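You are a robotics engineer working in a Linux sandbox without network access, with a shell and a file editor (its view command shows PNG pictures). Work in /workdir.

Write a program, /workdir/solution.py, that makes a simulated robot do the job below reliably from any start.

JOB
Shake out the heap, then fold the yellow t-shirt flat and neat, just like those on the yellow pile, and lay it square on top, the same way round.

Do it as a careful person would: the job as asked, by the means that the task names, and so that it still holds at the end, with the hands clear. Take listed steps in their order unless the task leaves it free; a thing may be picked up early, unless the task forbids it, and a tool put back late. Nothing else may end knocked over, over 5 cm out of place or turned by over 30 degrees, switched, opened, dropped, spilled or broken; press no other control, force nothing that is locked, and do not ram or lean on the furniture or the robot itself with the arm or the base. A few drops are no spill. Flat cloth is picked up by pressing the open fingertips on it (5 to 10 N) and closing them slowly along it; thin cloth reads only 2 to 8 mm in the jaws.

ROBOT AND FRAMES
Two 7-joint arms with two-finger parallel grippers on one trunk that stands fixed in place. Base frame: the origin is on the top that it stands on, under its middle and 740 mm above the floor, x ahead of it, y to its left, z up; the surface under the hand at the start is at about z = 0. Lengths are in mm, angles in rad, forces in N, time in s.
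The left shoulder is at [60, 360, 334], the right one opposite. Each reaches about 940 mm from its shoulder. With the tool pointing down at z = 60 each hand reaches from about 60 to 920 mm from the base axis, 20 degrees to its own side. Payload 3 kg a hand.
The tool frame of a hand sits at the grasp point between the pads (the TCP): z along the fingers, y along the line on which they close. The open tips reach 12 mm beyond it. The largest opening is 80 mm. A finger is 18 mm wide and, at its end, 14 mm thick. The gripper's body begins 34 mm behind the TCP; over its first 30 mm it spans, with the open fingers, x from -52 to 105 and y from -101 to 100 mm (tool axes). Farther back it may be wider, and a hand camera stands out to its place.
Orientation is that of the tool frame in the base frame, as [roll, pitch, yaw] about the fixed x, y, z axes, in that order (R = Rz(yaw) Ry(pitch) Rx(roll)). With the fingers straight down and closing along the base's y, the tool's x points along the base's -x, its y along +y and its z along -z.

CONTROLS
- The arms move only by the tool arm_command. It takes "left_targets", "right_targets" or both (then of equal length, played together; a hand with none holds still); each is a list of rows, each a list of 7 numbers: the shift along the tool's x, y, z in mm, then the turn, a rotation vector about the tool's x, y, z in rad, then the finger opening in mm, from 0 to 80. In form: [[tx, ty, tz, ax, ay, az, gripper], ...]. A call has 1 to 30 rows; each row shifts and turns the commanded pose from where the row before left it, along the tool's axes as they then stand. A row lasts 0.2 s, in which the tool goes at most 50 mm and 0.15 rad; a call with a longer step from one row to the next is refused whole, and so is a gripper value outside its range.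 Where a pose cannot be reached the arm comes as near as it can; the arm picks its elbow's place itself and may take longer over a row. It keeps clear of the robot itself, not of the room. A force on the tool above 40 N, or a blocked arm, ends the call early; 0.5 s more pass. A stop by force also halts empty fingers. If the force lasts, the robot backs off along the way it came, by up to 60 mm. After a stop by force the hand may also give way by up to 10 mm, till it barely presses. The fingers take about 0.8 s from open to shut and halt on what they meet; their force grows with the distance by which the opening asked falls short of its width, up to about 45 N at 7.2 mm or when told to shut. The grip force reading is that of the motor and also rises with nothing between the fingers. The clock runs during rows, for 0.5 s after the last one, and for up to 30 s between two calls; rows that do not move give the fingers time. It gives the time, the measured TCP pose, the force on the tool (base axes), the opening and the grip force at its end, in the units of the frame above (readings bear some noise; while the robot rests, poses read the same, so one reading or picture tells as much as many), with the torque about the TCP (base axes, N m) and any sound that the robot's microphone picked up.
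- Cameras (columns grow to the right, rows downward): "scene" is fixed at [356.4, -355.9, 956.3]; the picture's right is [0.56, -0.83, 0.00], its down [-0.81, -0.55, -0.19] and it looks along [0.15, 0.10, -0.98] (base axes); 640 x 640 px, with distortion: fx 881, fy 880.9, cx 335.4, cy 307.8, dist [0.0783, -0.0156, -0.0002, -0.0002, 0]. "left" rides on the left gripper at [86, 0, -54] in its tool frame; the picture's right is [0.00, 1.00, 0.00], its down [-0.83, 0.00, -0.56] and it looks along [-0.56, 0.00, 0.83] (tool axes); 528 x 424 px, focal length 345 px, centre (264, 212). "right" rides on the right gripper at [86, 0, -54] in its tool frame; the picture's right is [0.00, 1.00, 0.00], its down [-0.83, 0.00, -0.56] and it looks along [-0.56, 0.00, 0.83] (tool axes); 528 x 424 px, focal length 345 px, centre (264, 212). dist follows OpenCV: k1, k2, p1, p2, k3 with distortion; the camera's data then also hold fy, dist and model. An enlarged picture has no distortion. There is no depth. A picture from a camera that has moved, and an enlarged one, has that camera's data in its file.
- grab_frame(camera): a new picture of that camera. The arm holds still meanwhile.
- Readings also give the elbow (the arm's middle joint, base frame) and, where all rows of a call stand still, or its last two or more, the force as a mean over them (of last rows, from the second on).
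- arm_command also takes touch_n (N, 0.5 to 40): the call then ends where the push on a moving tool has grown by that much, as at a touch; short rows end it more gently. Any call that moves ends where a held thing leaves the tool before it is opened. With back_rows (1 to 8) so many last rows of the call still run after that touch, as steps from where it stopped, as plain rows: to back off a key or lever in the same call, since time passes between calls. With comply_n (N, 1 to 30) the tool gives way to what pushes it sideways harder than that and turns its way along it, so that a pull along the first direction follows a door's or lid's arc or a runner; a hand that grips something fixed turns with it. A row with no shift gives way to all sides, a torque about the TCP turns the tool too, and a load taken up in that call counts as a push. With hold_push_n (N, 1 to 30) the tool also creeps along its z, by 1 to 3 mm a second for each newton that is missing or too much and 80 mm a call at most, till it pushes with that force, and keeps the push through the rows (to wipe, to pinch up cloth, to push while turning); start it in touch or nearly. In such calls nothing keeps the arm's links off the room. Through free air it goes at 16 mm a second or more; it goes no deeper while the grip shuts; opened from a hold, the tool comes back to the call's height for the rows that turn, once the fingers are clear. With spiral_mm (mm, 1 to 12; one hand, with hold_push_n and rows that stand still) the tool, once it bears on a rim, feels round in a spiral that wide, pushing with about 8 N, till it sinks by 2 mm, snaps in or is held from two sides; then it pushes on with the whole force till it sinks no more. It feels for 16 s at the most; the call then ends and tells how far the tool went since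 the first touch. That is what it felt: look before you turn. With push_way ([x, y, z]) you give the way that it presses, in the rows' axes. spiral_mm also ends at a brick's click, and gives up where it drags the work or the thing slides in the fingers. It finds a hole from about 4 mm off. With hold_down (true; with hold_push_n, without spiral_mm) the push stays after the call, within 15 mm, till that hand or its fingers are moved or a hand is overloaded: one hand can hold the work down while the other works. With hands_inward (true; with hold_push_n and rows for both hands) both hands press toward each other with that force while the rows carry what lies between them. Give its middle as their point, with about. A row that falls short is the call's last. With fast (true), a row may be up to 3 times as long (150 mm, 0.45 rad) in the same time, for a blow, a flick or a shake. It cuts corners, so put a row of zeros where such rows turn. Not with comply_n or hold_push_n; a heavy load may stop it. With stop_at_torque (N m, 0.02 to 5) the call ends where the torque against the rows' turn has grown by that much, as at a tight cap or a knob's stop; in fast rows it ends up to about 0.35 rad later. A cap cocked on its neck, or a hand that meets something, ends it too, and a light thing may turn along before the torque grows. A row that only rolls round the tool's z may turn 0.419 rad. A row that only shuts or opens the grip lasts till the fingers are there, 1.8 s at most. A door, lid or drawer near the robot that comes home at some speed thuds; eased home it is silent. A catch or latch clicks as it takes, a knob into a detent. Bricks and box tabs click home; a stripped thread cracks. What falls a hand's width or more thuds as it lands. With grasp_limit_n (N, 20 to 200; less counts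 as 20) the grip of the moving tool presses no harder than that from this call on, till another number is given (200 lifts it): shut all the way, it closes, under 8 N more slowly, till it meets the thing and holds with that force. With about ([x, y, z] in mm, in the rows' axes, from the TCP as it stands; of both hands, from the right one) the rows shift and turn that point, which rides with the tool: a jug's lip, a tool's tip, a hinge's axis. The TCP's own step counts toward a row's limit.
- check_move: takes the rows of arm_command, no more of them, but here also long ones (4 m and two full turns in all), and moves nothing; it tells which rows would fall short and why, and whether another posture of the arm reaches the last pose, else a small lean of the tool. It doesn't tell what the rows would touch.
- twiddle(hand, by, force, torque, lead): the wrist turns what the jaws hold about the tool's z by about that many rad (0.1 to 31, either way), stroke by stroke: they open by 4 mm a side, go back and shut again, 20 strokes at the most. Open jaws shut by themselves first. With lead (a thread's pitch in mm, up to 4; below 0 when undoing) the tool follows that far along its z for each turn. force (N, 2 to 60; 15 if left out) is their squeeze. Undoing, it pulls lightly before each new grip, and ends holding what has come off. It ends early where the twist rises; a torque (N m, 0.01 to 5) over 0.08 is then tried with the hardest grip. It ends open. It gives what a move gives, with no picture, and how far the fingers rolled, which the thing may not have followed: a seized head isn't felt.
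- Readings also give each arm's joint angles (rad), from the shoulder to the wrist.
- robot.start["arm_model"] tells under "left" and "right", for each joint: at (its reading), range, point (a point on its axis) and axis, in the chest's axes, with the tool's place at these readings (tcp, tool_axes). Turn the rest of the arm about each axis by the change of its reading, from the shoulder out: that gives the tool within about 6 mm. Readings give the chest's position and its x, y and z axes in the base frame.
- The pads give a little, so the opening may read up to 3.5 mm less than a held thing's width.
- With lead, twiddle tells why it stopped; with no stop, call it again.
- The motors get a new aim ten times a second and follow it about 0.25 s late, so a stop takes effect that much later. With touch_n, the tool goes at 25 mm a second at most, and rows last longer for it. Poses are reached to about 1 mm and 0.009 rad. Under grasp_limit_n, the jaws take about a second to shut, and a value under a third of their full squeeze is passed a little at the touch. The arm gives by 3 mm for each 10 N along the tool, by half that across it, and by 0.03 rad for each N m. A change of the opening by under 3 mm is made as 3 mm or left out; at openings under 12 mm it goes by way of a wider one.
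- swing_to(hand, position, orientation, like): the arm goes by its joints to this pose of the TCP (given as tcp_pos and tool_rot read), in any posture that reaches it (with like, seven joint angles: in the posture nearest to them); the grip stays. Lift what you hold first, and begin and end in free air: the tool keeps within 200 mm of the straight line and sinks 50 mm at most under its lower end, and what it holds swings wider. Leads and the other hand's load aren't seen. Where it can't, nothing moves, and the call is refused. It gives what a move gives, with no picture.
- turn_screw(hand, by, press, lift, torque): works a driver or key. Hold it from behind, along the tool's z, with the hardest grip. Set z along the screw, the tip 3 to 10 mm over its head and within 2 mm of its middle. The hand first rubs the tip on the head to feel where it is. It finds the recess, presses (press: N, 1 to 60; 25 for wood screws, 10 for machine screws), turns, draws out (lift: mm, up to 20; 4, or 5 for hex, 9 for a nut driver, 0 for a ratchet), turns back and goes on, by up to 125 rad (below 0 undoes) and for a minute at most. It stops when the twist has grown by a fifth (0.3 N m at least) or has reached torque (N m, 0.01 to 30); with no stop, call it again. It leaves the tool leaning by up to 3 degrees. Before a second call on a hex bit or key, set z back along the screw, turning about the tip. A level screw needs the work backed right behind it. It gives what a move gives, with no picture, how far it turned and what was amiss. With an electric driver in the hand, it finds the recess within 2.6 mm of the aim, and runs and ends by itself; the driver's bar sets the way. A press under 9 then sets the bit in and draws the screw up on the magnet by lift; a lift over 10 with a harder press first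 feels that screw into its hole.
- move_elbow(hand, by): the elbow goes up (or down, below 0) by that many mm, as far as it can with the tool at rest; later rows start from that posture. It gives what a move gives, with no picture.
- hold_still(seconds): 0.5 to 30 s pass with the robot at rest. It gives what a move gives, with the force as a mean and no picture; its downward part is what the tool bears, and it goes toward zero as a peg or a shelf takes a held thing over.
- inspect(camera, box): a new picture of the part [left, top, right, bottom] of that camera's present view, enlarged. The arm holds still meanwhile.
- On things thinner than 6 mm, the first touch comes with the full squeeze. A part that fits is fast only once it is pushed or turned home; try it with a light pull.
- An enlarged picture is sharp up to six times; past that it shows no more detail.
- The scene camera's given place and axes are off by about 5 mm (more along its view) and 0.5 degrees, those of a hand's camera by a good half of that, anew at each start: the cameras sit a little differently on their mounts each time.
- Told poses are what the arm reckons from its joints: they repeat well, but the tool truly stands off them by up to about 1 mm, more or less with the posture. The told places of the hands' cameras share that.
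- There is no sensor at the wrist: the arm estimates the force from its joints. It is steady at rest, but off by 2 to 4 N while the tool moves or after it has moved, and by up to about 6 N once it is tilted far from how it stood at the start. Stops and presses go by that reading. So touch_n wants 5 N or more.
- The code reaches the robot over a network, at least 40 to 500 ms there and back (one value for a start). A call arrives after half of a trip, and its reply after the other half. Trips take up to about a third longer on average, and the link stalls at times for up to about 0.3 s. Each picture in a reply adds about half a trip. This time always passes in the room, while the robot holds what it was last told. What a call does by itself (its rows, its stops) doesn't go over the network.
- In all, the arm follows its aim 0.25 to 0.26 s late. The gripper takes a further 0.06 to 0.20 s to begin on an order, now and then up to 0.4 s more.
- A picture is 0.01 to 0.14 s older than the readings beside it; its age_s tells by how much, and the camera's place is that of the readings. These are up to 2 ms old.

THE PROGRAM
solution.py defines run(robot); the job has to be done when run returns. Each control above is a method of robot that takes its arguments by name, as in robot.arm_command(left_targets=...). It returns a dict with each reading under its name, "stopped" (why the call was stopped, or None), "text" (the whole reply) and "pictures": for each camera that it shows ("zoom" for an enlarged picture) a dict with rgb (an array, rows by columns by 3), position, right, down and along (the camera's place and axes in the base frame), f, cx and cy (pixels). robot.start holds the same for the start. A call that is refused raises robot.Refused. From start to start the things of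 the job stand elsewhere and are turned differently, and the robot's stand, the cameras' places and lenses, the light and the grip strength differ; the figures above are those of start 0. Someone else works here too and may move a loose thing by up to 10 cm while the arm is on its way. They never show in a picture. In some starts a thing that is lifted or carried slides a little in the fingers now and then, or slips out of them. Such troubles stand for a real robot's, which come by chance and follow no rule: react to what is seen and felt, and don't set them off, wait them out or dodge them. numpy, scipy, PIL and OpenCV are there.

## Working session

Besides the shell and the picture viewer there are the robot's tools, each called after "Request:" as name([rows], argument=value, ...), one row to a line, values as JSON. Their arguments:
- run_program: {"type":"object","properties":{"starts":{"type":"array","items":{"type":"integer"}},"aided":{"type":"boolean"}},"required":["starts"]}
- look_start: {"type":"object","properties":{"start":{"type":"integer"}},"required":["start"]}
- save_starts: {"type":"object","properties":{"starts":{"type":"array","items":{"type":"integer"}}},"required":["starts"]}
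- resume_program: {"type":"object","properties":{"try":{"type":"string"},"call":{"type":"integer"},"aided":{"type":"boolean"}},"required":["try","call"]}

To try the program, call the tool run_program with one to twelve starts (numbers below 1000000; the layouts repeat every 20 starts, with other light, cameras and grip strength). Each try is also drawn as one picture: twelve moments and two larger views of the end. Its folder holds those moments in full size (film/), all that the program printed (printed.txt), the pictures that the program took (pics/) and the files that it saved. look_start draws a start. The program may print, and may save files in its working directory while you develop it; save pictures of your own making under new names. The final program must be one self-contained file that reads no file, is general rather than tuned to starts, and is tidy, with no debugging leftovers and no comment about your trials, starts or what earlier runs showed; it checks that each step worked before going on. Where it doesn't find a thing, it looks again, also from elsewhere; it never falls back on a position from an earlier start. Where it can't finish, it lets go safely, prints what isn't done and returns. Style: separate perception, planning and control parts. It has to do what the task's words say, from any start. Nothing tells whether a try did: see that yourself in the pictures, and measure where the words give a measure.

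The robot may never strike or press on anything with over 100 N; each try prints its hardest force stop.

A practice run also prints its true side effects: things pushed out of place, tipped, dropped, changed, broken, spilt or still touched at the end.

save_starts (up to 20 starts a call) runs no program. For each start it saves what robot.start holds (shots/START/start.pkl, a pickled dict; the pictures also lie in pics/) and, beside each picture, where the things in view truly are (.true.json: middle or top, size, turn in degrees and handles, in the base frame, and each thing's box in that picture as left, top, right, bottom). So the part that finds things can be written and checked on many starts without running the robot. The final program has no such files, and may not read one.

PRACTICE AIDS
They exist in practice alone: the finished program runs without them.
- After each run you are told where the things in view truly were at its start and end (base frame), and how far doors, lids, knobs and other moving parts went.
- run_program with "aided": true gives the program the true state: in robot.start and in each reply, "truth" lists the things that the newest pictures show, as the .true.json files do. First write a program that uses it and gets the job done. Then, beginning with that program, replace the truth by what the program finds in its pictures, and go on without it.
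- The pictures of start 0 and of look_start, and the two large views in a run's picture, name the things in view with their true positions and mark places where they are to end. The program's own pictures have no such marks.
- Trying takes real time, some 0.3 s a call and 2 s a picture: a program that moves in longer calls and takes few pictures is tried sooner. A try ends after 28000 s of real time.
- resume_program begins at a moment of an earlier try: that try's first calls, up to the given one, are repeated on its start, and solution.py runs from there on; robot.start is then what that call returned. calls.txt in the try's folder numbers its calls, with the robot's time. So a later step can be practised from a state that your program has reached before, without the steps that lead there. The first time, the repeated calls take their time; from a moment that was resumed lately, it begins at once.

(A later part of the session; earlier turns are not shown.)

```bash
cd /workdir; cat src/a_base.py src/b_see.py
```

```text
"""Shakes out the yellow t-shirt, folds it and lays it on the yellow pile.

The shirt is hung up by its tips until a hem corner and the opposite sleeve are found. It is then held
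at a shoulder and the hem, shaken, and laid face down with that side folded in. The other side and the
lower half are folded over it, and the packet is turned face up and carried to the pile. Every step
begins with a look at what the one before it left. Lengths are in mm, angles in degrees.
"""
from contextlib import suppress
from itertools import product

import cv2
import numpy as np
from scipy.ndimage import map_coordinates
from scipy.optimize import minimize
from scipy.spatial.transform import Rotation


class Setback(Exception):
    """A step did not work; the hands let go and the work begins anew."""


class Miss(Setback):
    """A pinch caught nothing, and the cloth still lies as it did."""


# ---------------------------------------------------------------- geometry

HANDS = ("left", "right")
FINGERS_DOWN = np.diag([-1.0, 1.0, -1.0])


def norm(v):
    return np.linalg.norm(v, axis=-1)


def unit(v):
    v = np.asarray(v, float)
    return v / np.maximum(norm(v), 1e-9)[..., None]


def heading(v):
    return float(np.degrees(np.arctan2(v[1], v[0])))


def direction(degrees):
    return np.array([np.cos(np.radians(degrees)), np.sin(np.radians(degrees))])


def turning(degrees):
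    return np.column_stack([direction(degrees), direction(degrees + 90)])


def wrap(degrees, period=360.0):
    return (degrees + period / 2) % period - period / 2


class Frame:
    """Axes on the table: the first ("along") points toward a shirt's collar, the second ("across") to the left of it."""

    def __init__(self, origin, angle):
        self.origin, self.angle = np.array(origin, float), float(angle)

    def way(self, local):
        return np.asarray(local, float) @ turning(self.angle).T

    def place(self, local):
        return self.way(local) + self.origin

    def local(self, points):
        return (np.asarray(points, float) - self.origin) @ turning(self.angle)


def pose(xy, z, yaw, pitch=0.0, roll=0.0):
    """A hand's pose. With all angles 0 the fingers point down, close along y and the camera is on
    the -x side; pitch leans the fingers toward the camera's side, roll toward the hand's left."""
    return np.array([xy[0], xy[1], z, yaw, pitch, roll], float)


def moved(p, xy=(0.0, 0.0), z=0.0):
    return p + [xy[0], xy[1], z, 0, 0, 0]


def tipped(p, way, degrees):
    """The pose with its fingers swung toward this way, about a level axis."""
    swing = Rotation.from_rotvec(np.radians(degrees) * np.array([way[1], -way[0], 0]))
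    yaw, pitch, roll = (swing * Rotation.from_euler("ZYX", p[3:], degrees=True)).as_euler("ZYX", degrees=True)
    return pose(p, p[2], p[3] + wrap(yaw - p[3]), pitch, roll)


def tool_axes(p):
    return Rotation.from_euler("ZYX", p[..., 3:], degrees=True).as_matrix() @ FINGERS_DOWN


def backed(p, distance):
    return p - np.pad(distance * tool_axes(p)[:, 2], (0, 3))


def table_height(p):
    """The height of the TCP at which the fingertips, leaning as in this pose, meet the bare table."""
    lean = np.radians(p[4])
    return 12.3 * np.cos(lean) + 9 * abs(np.sin(lean))


def touching(point, level, yaw, pitch):
    """The pose in which the fingertips meet a surface of this height round this point."""
    p = pose(point + direction(yaw) * 8 * np.sin(np.radians(pitch)), level, yaw, pitch)
    return moved(p, z=table_height(p))


# ---------------------------------------------------------------- perception

MAP_X, MAP_Y = (-120, 760), (-820, 160)
MAP_ORIGIN = np.array([MAP_X[0], MAP_Y[0]], float)


def plan_view(picture, z):
    """The picture laid out on the plane at height z: one pixel a millimetre, column = x, row = y."""
    x, y = np.meshgrid(np.arange(*MAP_X), np.arange(*MAP_Y))
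    rays = np.dstack([x, y, np.full(x.shape, z)]) - picture["position"]
    scale = picture["f"] / np.maximum(rays @ picture["along"], 1e-6)
    u, v = picture["cx"] + scale * (rays @ picture["right"]), picture["cy"] + scale * (rays @ picture["down"])
    return cv2.remap(np.ascontiguousarray(picture["rgb"]), u.astype("f4"), v.astype("f4"), cv2.INTER_LINEAR)


def disc(radius):
    return cv2.getStructuringElement(cv2.MORPH_ELLIPSE, (2 * radius + 1, 2 * radius + 1))


def points_of(mask):
    return np.argwhere(mask)[:, ::-1] + MAP_ORIGIN


def channels(view):
    return cv2.split(cv2.GaussianBlur(view, (0, 0), 0.8).astype("f4") + 1)


def yellow(view):
    r, g, b = channels(view)
    return ((np.minimum(r, g) - b) / np.maximum(r, g) > 0.3) & (r > 0.9 * g) & (g > 18)


def red(view):
    r, g, b = channels(view)
    return (r > 1.7 * g) & (r > 1.7 * b) & (r > 35)


class Patch:
    """A connected piece of yellow cloth in a plan view."""

    def __init__(self, contour, view):
        self.view = view
        self.mask = cv2.drawContours(np.zeros(view.shape[:2], "u1"), [contour], 0, 1, -1)
        self.inside = points_of(self.mask)
        self.area = len(self.inside)
        self.outline = contour[:, 0] + MAP_ORIGIN
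        self.rim = self.outline[::3]
        self.normals = unit(np.roll(self.outline, 7, 0) - np.roll(self.outline, -7, 0))[::3, ::-1] * [1, -1]

    def near(self, point):
        return self.inside[norm(self.inside - point) < 40]

    def inward(self, point):
        """The direction from an outline point into the cloth."""
        return unit(self.near(point).mean(0) - point)

    def farthest_from(self, point):
        return self.outline[norm(self.outline - point).argmax()]

    def extreme(self, way):
        return self.outline[(self.outline @ way).argmax()]

    def corners(self):
        return cv2.approxPolyDP(cv2.convexHull(self.outline.astype("f4")), 6, True)[:, 0]

    def prints(self, least=900):
        """A frame for each red flower that shows. Its green leaves lie on the side away from the collar."""
        blooms = cv2.morphologyEx((red(self.view) * self.mask).astype("u1"), cv2.MORPH_CLOSE, disc(4))
        _, _, stats, centres = cv2.connectedComponentsWithStats(blooms)
        r, g, _ = channels(self.view)
        greenness, frames = (g / r)[self.mask > 0], []
        for centre in centres[1:][stats[1:, cv2.CC_STAT_AREA] > least] + MAP_ORIGIN:
            round_it = norm(self.inside - centre) < 58
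            weights = round_it * np.maximum(0, greenness - np.median(greenness[round_it]) - 0.08)
            frames.append(Frame(centre, heading(weights @ (centre - self.inside))))
        return frames


def cloth_patches(picture, z, without=None):
    """The pieces of yellow cloth in a picture, the largest first."""
    view = plan_view(picture, z)
    mask = (yellow(view) | red(view)).astype("u1")
    if without is not None:
        mask[without > 0] = 0
    mask = cv2.morphologyEx(cv2.morphologyEx(mask, cv2.MORPH_CLOSE, disc(2)), cv2.MORPH_OPEN, disc(3))
    contours, _ = cv2.findContours(mask, cv2.RETR_EXTERNAL, cv2.CHAIN_APPROX_NONE)
    return [Patch(c, view) for c in sorted(contours, key=cv2.contourArea, reverse=True) if cv2.contourArea(c) > 8000]


def polyline(corners, step):
    """Evenly spaced points along a line of corners, and the normals to its right."""
    points, normals = [], []
    for a, b in zip(corners[:-1], corners[1:]):
        count = max(1, round(norm(b - a) / step))
        points += [a + (b - a) * (k + 0.5) / count for k in range(count)]
        normals += [unit(b - a)[::-1] * [1, -1]] * count
    return np.array(points), np.array(normals)


class Pattern:
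    """An outline that is the same on both sides, given by its left half from the lower end to the collar."""

    def __init__(self, *half):
        half = np.array(half, float)
        self.corners = np.vstack([half * [1, -1], half[-2::-1]])
        self.points, self.normals = polyline(self.corners, 6)
        self.along, self.across = self.points.T
        self.middle = (half[0] + half[-1]) / 2


FLAT = Pattern((0, 0), (0, 150), (255, 152), (242, 192), (331, 247), (427, 50), (416, 25), (414, 0))
FOLDED = Pattern((-108, 0), (-105, 86), (92, 89), (108, 50), (99, 25), (97, 0))
FAR_PART = FLAT.across < 60
BODY_PART = FAR_PART & ((FLAT.along < 200) | (FLAT.across > -75))
FAR_SLEEVE, FAR_HEM = FLAT.corners[4], FLAT.corners[1]
NECKLINE = np.array([(-14, -10), (-30, -7), (-45, 3), (-58, 17), (-66, 33)], float)  # from the collar's tip, on the front


class Fit(Frame):
    """A pattern, or the part of it that shows, laid over a patch of cloth."""

    def __init__(self, patch, pattern, part, middle, angle):
        self.patch, self.pattern = patch, pattern
        for tolerance in (16, 12, 10, 8, 7, 7):
            super().__init__(middle - turning(angle) @ pattern.middle, angle)
            points, normals = self.place(pattern.points), self.way(pattern.normals)
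            targets, gaps = self.gaps()
            weights = np.exp(-0.5 * (gaps / tolerance) ** 2) * part
            rates = np.column_stack([normals, ((points - middle) * normals[:, ::-1] * [1, -1]).sum(1) / 200])
            step = np.linalg.solve((rates.T * weights) @ rates + np.eye(3), (rates.T * weights) @ ((targets - points) * normals).sum(1))
            middle, angle = middle + step[:2], angle + np.degrees(step[2] / 200)
        self.matches = np.exp(-0.5 * (gaps / 9) ** 2)
        self.quality = self.matches[part].mean()

    def gaps(self):
        """For each pattern point, the nearest outline point that faces the same way, and how far off it is."""
        turned_away = self.way(self.pattern.normals) @ self.patch.normals.T < 0.8
        distances = norm(self.place(self.pattern.points)[:, None] - self.patch.rim) + 1000 * turned_away
        return self.patch.rim[distances.argmin(1)], distances.min(1)


def best_fit(patch, pattern, part, guess, slack, twist=20):
    """The best fit within this distance and angle of a guessed frame."""
    fits, middle = [], guess.place(pattern.middle)
    for angle in guess.angle + np.arange(-twist, twist + 1, 4):
        frame = Frame(middle, angle)
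        points = frame.place(pattern.points[part] - pattern.middle)
        i, j = np.nonzero(frame.way(pattern.normals[part]) @ patch.normals.T > 0.95)
        votes, xs, ys = np.histogram2d(*(patch.rim[j] - points[i]).T, bins=slack // 2, range=[(-slack, slack)] * 2)
        x, y = np.unravel_index(cv2.GaussianBlur(votes, (0, 0), 1.5).argmax(), votes.shape)
        fits.append(Fit(patch, pattern, part, middle + (xs[x] + 2, ys[y] + 2), angle))
    return max(fits, key=lambda fit: fit.quality)


def diagonal_shirt(patch, hem, sleeve, side):
    """The shirt, if it lies stretched from this hem corner (on its left for side 1, else -1) to the opposite sleeve."""
    angle = heading(sleeve - hem) + 50 * side
    part = (side * FLAT.across > -60) & (FLAT.along > 20)
    shirt = best_fit(patch, FLAT, part, Frame(hem - turning(angle) @ (10, 145 * side), angle), 50)
    note('diag', side, shirt.origin, shirt.angle, shirt.quality, shirt.matches[part & (FLAT.along > 385)].mean())
    return shirt if shirt.quality > 0.6 and shirt.matches[part & (FLAT.along > 385)].mean() > 0.58 else None


def outermost(frame, patch, way, low, high):
    """The outline point, in this frame, that lies farthest one way, of those from low to high on the other axis."""
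    rim = frame.local(patch.outline)
    sideways = rim @ np.abs(way)[::-1]
    rim = rim[(low < sideways) & (sideways < high)]
    if not len(rim):
        raise Setback("the shirt's edge is not where it should be")
    return rim[(rim @ way).argmax()]


def collar_tip(shirt):
    return outermost(shirt, shirt.patch, (1, 0), -85, -5)


def shows_front(shirt):
    """Whether the flower shows, or the dark line of the deeper neckline that only the front has."""
    light = cv2.GaussianBlur(shirt.patch.view[..., :2].astype("f4").sum(2), (0, 0), 0.7)
    starts = collar_tip(shirt) + np.array(list(product(range(-8, 13), range(-12, 9))))[:, None]
    darkness = []
    for twist in (-10, 0, 10):
        points, normals = polyline(NECKLINE @ turning(twist).T, 2)
        inner, line, outer = (map_coordinates(light, (shirt.place(starts + points + aside * normals) - MAP_ORIGIN).T[::-1], order=1)
                              for aside in (-3.5, 0, 3.5))
        darkness.append(np.clip(np.minimum(inner, outer) / (line + 1) - 1, -0.05, 0.12).mean(0).max())
    note('neckline', round(1000 * max(darkness)), 'red', int((red(shirt.patch.view) * shirt.patch.mask).sum()))
    return max(darkness) > 0.057 or bool(shirt.patch.prints(least=100))


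class Lay:
    """The shirt as it lies with its left side folded in."""

    def __init__(self, patch, guess):
        self.shirt = shirt = best_fit(patch, FLAT, FAR_PART, guess, 70)
        note('fit', guess.local(shirt.origin), shirt.angle, shirt.quality)
        if shirt.quality < 0.45:
            raise Setback("the shirt does not lie flat")
        self.flatness = shirt.matches[BODY_PART].mean()
        self.sleeve, self.hem = patch.extreme(shirt.way((0.35, -1))), patch.extreme(shirt.way((-1, -1)))
        self.sleeve_off, self.hem_off = shirt.place(FAR_SLEEVE) - self.sleeve, shirt.place(FAR_HEM) - self.hem
        along, across = np.array([outermost(shirt, patch, (0, 1), a - 12, a + 12) for a in range(30, 381, 50)]).T
        self.fold = np.poly1d(np.polyfit(along, across, 1))
        self.crooked = np.abs(across - self.fold(along)).max()
        note('edge', across, 'body', self.flatness, 'sleeve', norm(self.sleeve_off), 'hem', norm(self.hem_off), 'crooked', self.crooked)


class Packet(Frame):
    """A folded shirt as a rectangle round the frame's origin; its collar points about this way."""

    def __init__(self, patch, about):
        core = cv2.morphologyEx(patch.mask, cv2.MORPH_OPEN, disc(25))
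        centre, _, angle = cv2.minAreaRect(points_of(core if core.any() else patch.mask).astype("f4"))
        super().__init__(centre, about + wrap(angle - about, 90))
        along, across = self.local(patch.outline).T
        if np.ptp(along) < 120 or np.ptp(across) < 120:
            raise Setback("the shirt is no packet")
        right, left = (np.median(across[(side * across > 0) & (abs(along) < 0.35 * np.ptp(along))]) for side in (-1, 1))
        fold, top = np.median(along[(along < 0) & (abs(across) < 0.3 * np.ptp(across))]), along.max()
        self.origin = self.place(((fold + top) / 2, (left + right) / 2))
        self.length, self.width = top - fold, left - right
        self.sticks_out = max(fold - along.min(), across.max() - left, right - across.min())
        self.fullness = patch.area / (self.length * self.width)
        note('packet', self.origin, self.angle, 'size', self.length, self.width, 'out', self.sticks_out, 'full', self.fullness)


class Pile(Frame):
    """The top one of the folded shirts, round its middle."""
    TOP = 42.0

    def corners(self):
        return self.place([(-110, -90), (115, -90), (115, 92), (-110, 92)])

    def box(self):
        low, high = self.corners().min(0), self.corners().max(0)
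        return low[0], high[0], low[1], high[1], self.TOP

    def hides(self, picture, z):
        """What the pile covers of that picture's plan view at height z."""
        eye = picture["position"]
        shadow = [eye[:2] + (self.corners() - eye[:2]) * (eye[2] - z) / (eye[2] - h) for h in (0, self.TOP)]
        mask = np.zeros((MAP_Y[1] - MAP_Y[0], MAP_X[1] - MAP_X[0]), "u1")
        return cv2.dilate(cv2.fillConvexPoly(mask, cv2.convexHull((np.vstack(shadow) - MAP_ORIGIN).astype("i4")), 1), disc(10))


def find_pile(picture):
    fits = [best_fit(patch, FOLDED, FOLDED.along < np.inf, flower, 16)
            for patch in cloth_patches(picture, Pile.TOP - 2) for flower in patch.prints()]
    best = max(fits, key=lambda fit: fit.quality, default=None)
    note('pile', [(f.origin, f.angle, f.quality) for f in fits])
    return Pile(best.origin, best.angle) if best and best.quality > 0.6 else None
```

```bash
cd /workdir; cat src/c_plan.py src/d_control.py
```

```text
# ---------------------------------------------------------------- planning

SHOULDER = {"left": np.array([60.0, 360.0, 334.0]), "right": np.array([60.0, -360.0, 334.0])}
SURVEY = pose((430, -240), 500, 0, 34)
PILE_VIEWS = (pose((250, -550), 380, 0, 34), pose((300, -620), 520, 0, 26))
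PARK = pose((480, 230), 420, -30)
POSTURES = {"left": [0.3, -0.38, 0.0, 2.24, 0.0, 1.28, -0.22], "right": [0.11, -0.14, 0.11, 1.76, 0.15, 2.09, 0.25]}
# What stands round the free part of the table: x from, x to, y from, y to, height.
SURROUNDINGS = np.array([(740, 900, -900, 400, 900), (528, 740, -175, 250, 40), (542, 740, -175, 250, 80),
                         (557, 740, -175, 250, 130), (575, 740, -175, 250, 270), (105, 370, 28, 260, 28),
                         (-100, 95, 45, 260, 110), (-60, 55, -55, 55, 140), (450, 640, -740, -525, 52),
                         (-60, 135, -440, -280, 400)], float)
# The corners of a hand's body, then its fingertips; and balls (x, y, z, radius) that fill hand and wrist. Tool axes.
HAND_POINTS = np.array([(x, y, z) for z in (-34, -80) for x, y in ((105, 25), (105, -25), (32, 100), (32, -100), (-32, 100),
                                                                    (-32, -100), (-52, 0), (0, 50), (0, -50))]
                       + [(x, y, 10) for x in (-9, 9) for y in (-32, 32)], float)
HAND_BALLS = np.array([(0, 0, -260, 42), (0, 0, -207, 45), (0, 0, -160, 47), (0, 0, -115, 42), (0, -68, -66, 30),
                       (0, 0, -66, 40), (0, 68, -66, 30), (82, 0, -56, 24)], float)
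UPPER_ARM, FOREARM = 326.0, 393.0
WRIST_MIDDLE = {"left": -45.0, "right": 45.0}
TRAVEL_HEIGHT = 300.0

LAY = Frame((450, -378), 125)  # where the open shirt is laid, from the middle of its hem
TURNED = Frame((305, -300), 35)  # where the packet is laid face up, from the middle of its cross fold
WIDTH = 186.0  # of the folded shirt
LENGTH = 220.0  # from the collar's tips to the cross fold
# From the middle of the shirt to a side fold, by the distance from the hem. The lower half, which ends
# up underneath, is a little narrower: it stays hidden, and its wider flaps stay shut when the packet hangs.
SIDE_FOLD = np.poly1d([0.028, 85.0])
SHOULDER_HOLD, HEM_HOLD = 100.0, 72.0  # from the middle of the shirt to the pinches that make that fold


def on_tool(poses, points):
    return poses[:, None, :3] + points @ tool_axes(poses).transpose(0, 2, 1)


def arm_shape(hand, poses):
    """For each pose: how far the wrist is from the shoulder, and balls that stand for the arm with its elbow up."""
    shoulder, fingers = SHOULDER[hand], tool_axes(poses)[:, :, 2]
    flange = poses[:, :3] - 207 * fingers
    radial = unit((flange - shoulder) * [1, 1, 0])
    out = unit(radial - (radial * fingers).sum(1)[:, None] * fingers)
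    wrist = flange - 88 * out
    span, way = norm(wrist - shoulder)[:, None], unit(wrist - shoulder)
    part = np.clip((UPPER_ARM ** 2 - FOREARM ** 2 + span ** 2) / (2 * span), -UPPER_ARM, UPPER_ARM)
    elbow = shoulder + part * way + np.sqrt(UPPER_ARM ** 2 - part ** 2) * unit([0, 0, 1] - way[:, 2:] * way)
    side = 70 * np.cross([0, 0, 1], radial)
    bulge = wrist - 88 * np.sign(shoulder[1]) * np.cross(out, fingers)
    links = np.concatenate([np.linspace(shoulder - side, shoulder + side, 3, axis=1), np.linspace(shoulder, elbow, 4, axis=1)[:, 1:],
                            np.linspace(elbow, wrist, 6, axis=1)[:, 1:], np.linspace(bulge, bulge + 0.4 * (elbow - wrist), 3, axis=1),
                            on_tool(poses, HAND_BALLS[:, :3])], axis=1)
    return span[:, 0], links


ARM_RADII = np.array([62] * 6 + [58, 55, 52, 50, 50, 47, 38, 30] + list(HAND_BALLS[:, 3]))


def arm_gap(left, right):
    return (norm(left[..., :, None, :] - right[..., None, :, :]) - ARM_RADII[:, None] - ARM_RADII).min((-1, -2))


class Planner:
    """Chooses hand poses that the arms reach and that keep clear of the room and of each other.
    A strain is how much of a safety margin a pose uses up; at 1 nothing of it is left."""

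    def __init__(self):
        self.pile = None

    def own_strain(self, hand, poses):
        span, links = arm_shape(hand, poses)
        x, y, z = np.hstack([links[:, 9:16], on_tool(poses, HAND_POINTS)]).transpose(2, 0, 1)
        boxes = np.vstack([SURROUNDINGS] + ([self.pile.box()] if self.pile else [])).T[:, :, None, None]
        room = np.max([boxes[0] - x, x - boxes[1], boxes[2] - y, y - boxes[3], z - boxes[4]], axis=0).min(0)
        room[:, :7] -= ARM_RADII[9:16]
        room = np.minimum(room.min(1), z[:, :-4].min(1))
        return np.maximum(0, np.column_stack([(275 - span) / 45, (span - 675) / 32, (12 - room) / 13])), links

    @staticmethod
    def pair_strain(left, right):
        return np.maximum(0, (62 - arm_gap(left, right)) / 54)

    def pinches(self, wishes, level=2.0):
        """Grips for wishes (point, heading to close along, liked yaw or None) by hand; and their cost."""
        best = {}
        for hand, (point, closing, liked) in wishes.items():
            bearing = heading(point - SHOULDER[hand][:2])
            middle, poses, costs = bearing + WRIST_MIDDLE[hand], [], []
            for swerve, half_turn, pitch in product(range(-75, 91, 15), (0, 180), range(-36, 37, 6)):
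                yaw = middle + wrap(closing - 90 + swerve + half_turn - middle)
                if abs(yaw - middle) < 152 and (liked is None or abs(yaw - liked) < 95):
                    poses.append(touching(point, level, yaw, pitch))
                    costs.append(abs(swerve) + 0.5 * abs(pitch) + 0.3 * abs(yaw - (bearing if liked is None else liked)))
            strain, links = self.own_strain(hand, np.array(poses))
            costs = costs + 80 * (strain ** 2).sum(1) + 1000 * (strain.max(1) > 1)
            order = np.argsort(costs)[:50]
            best[hand] = np.array(poses)[order], costs[order], links[order]
        if len(best) == 2:
            strain = self.pair_strain(best["left"][2][:, None], best["right"][2][None])
            costs = best["left"][1][:, None] + best["right"][1] + 80 * strain ** 2 + 1000 * (strain > 1)
            picks = dict(zip(HANDS, np.unravel_index(costs.argmin(), costs.shape)))
        else:
            picks = {h: 0 for h in best}
        if costs.min() > 1000:
            raise Setback("no way to reach %s" % [np.round(wish[0]).tolist() for wish in wishes.values()])
        return {h: best[h][0][k] for h, k in picks.items()}, costs.min()

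    def tracks(self, now, opening, legs):
        """Poses and finger openings, row by row, for legs: poses by hand, with 'speed' in mm/s,
        'rows' at least, 'open' in mm, and 'exact' or 'steady' where the hands may not lean to make room
        at the leg's end or on the way there."""
        hands = [h for h in HANDS if any(h in leg for leg in legs)]
        track, openings, exact = {h: [now[h]] for h in HANDS}, {h: [opening[h]] for h in hands}, []
        for leg in legs:
            change = {h: leg[h] - track[h][-1] if h in leg else np.zeros(6) for h in HANDS}
            step = leg.get("speed", 240.0) * 0.2
            turn = np.clip(step / 6, 8, 18)
            count = int(np.ceil(max(leg.get("rows", 1), *(max(norm(c[:3]) / step, norm(c[3:]) / turn) for c in change.values()))))
            for h in HANDS:
                track[h] += [track[h][-1] + change[h] * k / count for k in range(1, count + 1)]
            for h in hands:
                openings[h] += [leg["open"] if h in leg and "open" in leg else openings[h][-1]] * count
            exact += ["steady" in leg] * (count - 1) + ["steady" in leg or "exact" in leg]
        return self.leant({h: np.array(t[1:]) for h, t in track.items()}, hands, np.array(exact)), {h: o[1:] for h, o in openings.items()}

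    def leant(self, track, hands, exact):
        """The tracks of these hands, leant smoothly and no more than reach and room call for."""
        shape = (len(exact), len(hands), 2)
        resting = {h: arm_shape(h, track[h])[1] for h in HANDS if h not in hands}

        def poses(leans):
            return {h: track[h] + np.pad(leans[:, k], ((0, 0), (4, 0))) for k, h in enumerate(hands)}

        def strains(leans):
            own = {h: self.own_strain(h, p) for h, p in poses(leans).items()}
            links = dict(resting, **{h: o[1] for h, o in own.items()})
            return np.column_stack([o[0] for o in own.values()] + [self.pair_strain(links["left"], links["right"])])

        def cost(flat):
            leans = flat.reshape(shape)
            strain = 4000 * (strains(leans) ** 2).sum(1)
            nudges = 0.02 * np.eye(2 * len(hands)).reshape(-1, *shape[1:])
            slope = np.column_stack([(4000 * (strains(leans + n) ** 2).sum(1) - strain) / 0.02 for n in nudges]).reshape(shape)
            steps = np.diff(leans, axis=0, prepend=0)
            slope += 2 * leans - 2 * 15 * np.diff(steps, axis=0, append=0)
            return strain.sum() + (leans ** 2).sum() + 15 * (steps ** 2).sum(), slope.ravel()

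        leans = np.zeros(shape)
        if strains(leans)[~exact].any():
            limits = np.repeat(np.where(exact, 0.0, 55.0), 2 * len(hands))
            leans = minimize(cost, leans.ravel(), jac=True, method="L-BFGS-B", bounds=list(zip(-limits, limits)),
                             options=dict(maxiter=40, ftol=1e-4)).x.reshape(shape)
        worst = strains(leans)
        note('  plan', len(exact), 'strain', worst.max(0), 'at', worst.max(1).argmax(), 'lean', np.abs(leans).max((0, 2)))
        if worst[2:].max(initial=0) > 1.3:
            raise Setback("no room for the arms")
        return poses(leans)

    def carry(self, source, levels, target, length):
        """A grip on a packet's cross fold, and legs that hang the packet from it and lay it into another frame.
        The hand keeps one lean from first to last, the least that the arm needs: a change would set the packet askew."""
        plans = []
        for pitch in range(0, 43, 3):
            grip = touching(source.place((14 - length / 2, 0)), levels[0] + 8, source.angle - 90, pitch)
            lift = [moved(grip, source.way((0.6 * back, 0)), rise) for back, rise in laying(length, 0)[-2::-1]]
            lay = [tipped(touching(target.place((HOLD - length / 2 + back, 0)), levels[1] + 14 + rise, target.angle - 90, pitch),
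                          target.way((1, 0)), TIP * (1 - rise / length)) for back, rise in laying(length - HOLD, DRAG)]
            hanging = [pose(p, TRAVEL_HEIGHT, *p[3:]) for p in (lift[-1], lay[0])]
            legs = ([dict(right=p) for p in lift + hanging[:1]] + route("right", *hanging, speed=200) + [dict(right=lay[0]), dict(right=lay[0], rows=4)]
                    + [dict(right=p, speed=130) for p in lay[1:]])
            strain = self.own_strain("right", np.array([grip] + [leg["right"] for leg in legs]))[0].max()
            plans.append((max(strain, 0.8), pitch, grip, [dict(leg, steady=True) for leg in legs]))
        strain, pitch, grip, legs = min(plans, key=lambda plan: plan[:2])
        note('carry plan', strain, pitch, grip, legs[-1]['right'])
        if strain > 1.25:
            raise Setback("no way to carry the packet")
        return {"right": grip}, legs


HOLD = 26.0  # from a packet's cross fold to the fingers that have gathered it
DRAG, TIP = 45.0, 25.0


def laying(length, drag):
    """How far back from its end, and how high, a hand goes that lays down what hangs this long and drags it straight."""
    return [(min(share, 1) * (length + 10) + drag * share ** 0.5, share * length) for share in (1.08, 0.92, 0.6, 0.4, 0.2, 0.08, 0.0)]


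def raised(poses, z, **options):
    return dict({h: moved(p, z=z) for h, p in poses.items()}, **options)


def shaking(leg, stroke):
    high = {h: leg[h] for h in HANDS if h in leg}
    low = raised(high, -stroke)
    return [dict(low, speed=745), low, dict(high, speed=745), high] * 2


def route(hand, start, goal, speed=600, **options):
    """Legs that take a hand round its shoulder to a pose, turning early."""
    centre = SHOULDER[hand][:2]
    polar = np.array([[heading(p[:2] - centre), norm(p[:2] - centre)] for p in (start, goal)])
    legs = []
    for share in (1 / 3, 2 / 3, 1):
        bearing, radius = polar[0] + share * (polar[1] - polar[0])
        p = start + min(1, 1.5 * share) * (goal - start)
        p[:2] = centre + radius * direction(bearing)
        legs.append({hand: p, "speed": speed, **options})
    return legs


def line_heading(pair):
    return 90 + wrap(heading((pair["left"] - pair["right"])[:2]) - 90)


def hoisting(grips, top, speed=350):
    """Legs that lift cloth with both hands and turn it about their middle into a pair of poses."""
    legs = [raised(grips, 180, speed=speed)]
    pairs = legs[0], top
    axes, spans = [line_heading(pair) for pair in pairs], [norm((pair["left"] - pair["right"])[:2]) for pair in pairs]
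    count = 1 + int(abs(axes[1] - axes[0]) / 20)
    for share in np.arange(1, count + 1) / count:
        left, right = (pairs[0][h] + share * (top[h] - pairs[0][h]) for h in HANDS)
        middle, half = (left[:2] + right[:2]) / 2, direction(np.interp(share, (0, 1), axes)) * np.interp(share, (0, 1), spans) / 2
        left[:2], right[:2] = middle + half, middle - half
        legs.append(dict(left=left, right=right, speed=speed))
    return legs


def tip_wish(cloth, tip, inset):
    inward = cloth.inward(tip)
    return tip + inset * inward, heading(inward) + 90, None


def trailing_path(grips):
    """Hangs the cloth from the right hand, shakes it, and trails it down in a line that ends at the far right."""
    top, line = dict(right=pose((340, -130), 640, 35, -10), speed=500), Frame((560, -430), 127)
    start = pose(line.place((500, 0)), 530, 35)
    return [raised(grips, 220, speed=400), top, *shaking(top, 145), dict(right=start, speed=300), dict(right=start, rows=2),
            dict(right=pose(line.place((40, 0)), 40, 0), speed=300), dict(right=pose(line.origin, 25, 0))]


def spreading_path(grips):
    """Hangs the cloth between two tips, shakes it, and lays it down trailing away from the robot."""
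    line, span = Frame((265, -228), 115), min(norm((grips["left"] - grips["right"])[:2]), 485)
    turn = line.angle - line_heading(grips)
    yaws = dict(left=np.clip(grips["left"][3] + turn, -110, -20), right=np.clip(grips["right"][3] + turn, -70, 110))

    def pair(out, z, **options):
        return dict({h: pose(line.place((side * span / 2, -out)), z, yaws[h]) for h, side in zip(HANDS, (1, -1))}, **options)

    return hoisting(grips, pair(150, 450)) + shaking(pair(150, 450), 120) + [pair(295, 320), pair(295, 320, rows=2), pair(100, 127), pair(0, 30)]


def turning_path(grips, hem_across, span):
    """Shakes the shirt, which hangs from a shoulder (left hand) and a point of the hem this far from its middle,
    and lays it down turned over. The side beyond the hands falls on top as a fold."""
    turn = LAY.angle - line_heading(grips)

    def pair(z, back, tip=0.0, **options):
        left, right = SHOULDER_HOLD - back, max(hem_across - back, -165)
        length = np.sqrt(span ** 2 - (left - right) ** 2)
        places = dict(left=(max(388, 12 + length), left), right=(max(388 - length, 12), right))
        return dict({h: tipped(pose(LAY.place(places[h]), z, grips[h][3] + turn), LAY.way((0, -1)), tip * (h == "left")) for h in HANDS}, **options)

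    top = pair(530, 215)
    return [top, *shaking(top, 120), pair(400, 400), pair(400, 400, rows=3), pair(328, 395), pair(292, 317), pair(245, 250),
            pair(185, 160, 5), pair(125, 88, 10), pair(65, 33, 15), pair(24, 0, 15, speed=150)]


def folding_path(grips, way, pulls, travels, rise):
    """Draws each grip aside by its pull, then takes it in an arch this way by its travel, to land a little higher."""
    legs = []
    for angle in np.radians([6, 15, 30, 45, 60, 75, 90, 105, 120, 135, 150, 162, 172, 180, 180]):
        leg, share = {"speed": 260 if legs else 100}, angle / np.pi
        for hand, grip in grips.items():
            radius = travels[hand] / 2
            p = moved(grip, pulls.get(hand, 0) + way * radius * (1 - np.cos(angle)), 0.9 * (radius + 8) * np.sin(angle) + rise * share)
            p[4] *= max(0, 1 - 2 * share)
            leg[hand] = tipped(p, -way, 18 * max(0, 2 * share - 1))
        legs.append(leg)
    return legs


def flipping_path(grips, length):
    """Hangs the packet from the ends of its cross fold and lays it down with its other side up."""
    turn, span = TURNED.angle + 90 - line_heading(grips), norm((grips["left"] - grips["right"])[:2]) + 3

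    def pair(back, rise, **options):
        return dict({h: pose(TURNED.place((back + 18, side * span / 2)), 28 + rise, grips[h][3] + turn, grips[h][4])
                     for h, side in zip(HANDS, (1, -1))}, **options)

    first, *rest = laying(length - 18, 15)
    return hoisting(grips, pair(120, length + 30), 220) + [pair(*first), pair(*first, rows=3)] + [pair(*step, speed=150) for step in rest]


# ---------------------------------------------------------------- control

class Arms:
    """Moves the hands through poses and keeps their last readings."""

    def __init__(self, robot):
        self.robot = robot
        self.readings = robot.start
        self.opening = {h: 80.0 if self.width(h) > 20 else 0.0 for h in HANDS}
        self.angles = {h: np.zeros(3) for h in HANDS}
        self._read_angles()

    def _read_angles(self):
        for hand in HANDS:
            axes = Rotation.from_euler("xyz", self.readings[hand + "_tool_rot"]).as_matrix()
            angles = Rotation.from_matrix(axes @ FINGERS_DOWN).as_euler("ZYX", degrees=True)
            angles[0] = self.angles[hand][0] + wrap(angles[0] - self.angles[hand][0])
            self.angles[hand] = angles

    def width(self, hand):
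        return self.readings[hand + "_gripper_width"]

    def pose(self, hand):
        return np.array([*self.readings[hand + "_tcp_pos"], *self.angles[hand]])

    def poses(self, hands=HANDS):
        return {h: self.pose(h) for h in hands}

    def _send(self, rows, **options):
        self.readings = self.robot.arm_command(**{h + "_targets": r for h, r in rows.items()}, **options)
        for hand in rows:
            self.opening[hand] = rows[hand][-1][6]
        if self.readings["stopped"]:
            self._read_angles()
            raise Setback(self.readings["stopped"])

    def play(self, tracks, openings):
        """Runs the hands along tracks, which hold one pose for each row."""
        for first in range(0, len(next(iter(tracks.values()))), 30):
            rows, goals = {}, {}
            for h, track in tracks.items():
                poses = np.vstack([self.pose(h), track[first:first + 30]])
                back = tool_axes(poses[:-1]).transpose(0, 2, 1)
                shifts = (back @ np.diff(poses[:, :3], axis=0)[:, :, None])[:, :, 0]
                turns = Rotation.from_matrix(back @ tool_axes(poses[1:])).as_rotvec()
                rows[h] = np.column_stack([shifts, turns, openings[h][first:first + 30]])
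                goals[h], self.angles[h] = poses[-1], poses[-1, 3:]
            fast = any(norm(r[:, :3]).max() > 49.9 or norm(r[:, 3:6]).max() > 0.149 for r in rows.values())
            self._send({h: r.tolist() for h, r in rows.items()}, **({"fast": True} if fast else {}))
            for h, goal in goals.items():
                off = Rotation.from_euler("xyz", self.readings[h + "_tool_rot"]).inv() * Rotation.from_matrix(tool_axes(goal))
                if norm(self.pose(h)[:3] - goal[:3]) > 15 or off.magnitude() > 0.06:
                    self._read_angles()
                    raise Setback("the %s hand fell short" % h)

    def restore_posture(self, hand, goal, joints):
        """Brings an arm whose elbow has drifted back to these joint angles."""
        if np.abs(np.subtract(self.readings[hand + "_joint angles"], joints)).max() > 0.35:
            try:
                self.readings = self.robot.swing_to(hand=hand, position=goal[:3].tolist(), like=joints,
                                                    orientation=Rotation.from_matrix(tool_axes(goal)).as_euler("xyz").tolist())
            except self.robot.Refused:
                return
            self.angles[hand] = goal[3:]
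            self._read_angles()

    def pinch(self, grips, push):
        """Presses the open fingertips, which stand just over these poses, on the cloth and closes them along it.
        Fingers that meet the bare table on both sides of a narrow tip close just above it."""
        def still(opening, lift=0):
            return [0, 0, -lift, 0, 0, 0, opening]

        opening = self.opening[next(iter(grips))]
        with suppress(Setback):
            self._send({h: [still(opening)] * 5 for h in grips}, hold_push_n=push)
        bare = [h for h in grips if self.pose(h)[2] < table_height(grips[h]) + 1.2]
        pressed = [h for h in grips if h not in bare]
        if bare:
            self._send({h: [still(opening, 3), still(0)] for h in bare})
        if pressed:
            try:
                self._send({h: [still(opening / 2), still(0)] for h in pressed}, hold_push_n=push)
            except Setback:
                self._send({h: [still(0, 1), still(0)] for h in pressed})
        for hand in grips:
            if self.width(hand) < 1.0:
                raise Miss("the %s hand caught no cloth" % hand)

    def tauten(self, longest):
        """Draws the hands apart until the cloth between them pulls, and tells how far apart they then are."""
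        def line():
            return (self.pose("left") - self.pose("right"))[:3]

        count = int(np.clip((longest - norm(line())) / 5, 1, 30))
        with suppress(Setback):
            self._send({h: [[*(step * unit(line()) @ tool_axes(self.pose(h))), 0, 0, 0, 0]] * count
                        for h, step in zip(HANDS, (2.5, -2.5))}, touch_n=6.0)
        note('taut', norm(line()))
        if min(self.width(h) for h in HANDS) < 1.0:
            raise Setback("the shirt has slipped out")
        return norm(line())

    def picture(self, camera):
        return self.robot.grab_frame(camera=camera)["pictures"][camera]


class Handling:
    """Planned moves of the hands: to look, to take hold and to let go."""

    def __init__(self, arms, planner):
        self.arms, self.planner = arms, planner

    def move(self, *legs):
        self.arms.play(*self.planner.tracks(self.arms.poses(), self.arms.opening, legs))

    def _rising(self):
        low = {h: pose(p, TRAVEL_HEIGHT, p[3]) for h, p in self.arms.poses().items() if p[2] < TRAVEL_HEIGHT - 20}
        return ([dict(low, speed=550)] if low else []), dict(self.arms.poses(), **low)

    def view_from(self, place):
        legs, now = self._rising()
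        for hand, goal in (("left", PARK), ("right", place)):
            if norm(now[hand] - goal) > 8:
                legs += route(hand, now[hand], goal, open=80)
        self.move(*legs, dict(right=place, exact=True))
        self.arms.restore_posture("left", PARK, POSTURES["left"])
        if place is SURVEY:
            self.arms.restore_posture("right", SURVEY, POSTURES["right"])
        return self.arms.picture("right")

    def take(self, grips, opening, push=6.0):
        note('grips', grips)
        legs, now = self._rising()
        for hand in reversed([h for h in HANDS if h in grips]):
            legs += route(hand, now[hand], moved(grips[hand], z=TRAVEL_HEIGHT), open=opening)
        legs.append(raised(grips, 90, speed=550))
        self.move(*legs, *(dict({h: backed(p, gap) for h, p in grips.items()}, exact=True) for gap in (32, 6)))
        self.arms.pinch(grips, push)

    def let_go(self, hands, opening, way=None):
        """Opens the fingers and lifts them away; given a way, they brush the gathered cloth down toward it first."""
        here = self.arms.poses(hands)
        off = here if way is None else {h: moved(p, 24 * way, 14) for h, p in here.items()}
        self.move(dict(here, open=opening, exact=True), dict(off, speed=120, exact=True), raised(off, 35, exact=True), raised(off, 80))

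    def clear(self):
        """Lets go of whatever is held, low over the table, and raises the hands."""
        high = {h: pose(p, 120, p[3]) for h, p in self.arms.poses().items() if p[2] > 120 and 1 < self.arms.width(h) < 15}
        with suppress(Setback):
            if high:
                self.move(high)
        with suppress(Setback):
            self.arms.play({h: np.array([p] * 2) for h, p in self.arms.poses().items()}, {h: [40.0] * 2 for h in HANDS})
        for lift in (60, 370):
            with suppress(Setback):
                self.move(dict({h: moved(p, z=np.clip(370 - p[2], 0, lift)) for h, p in self.arms.poses().items()}, speed=400))
```

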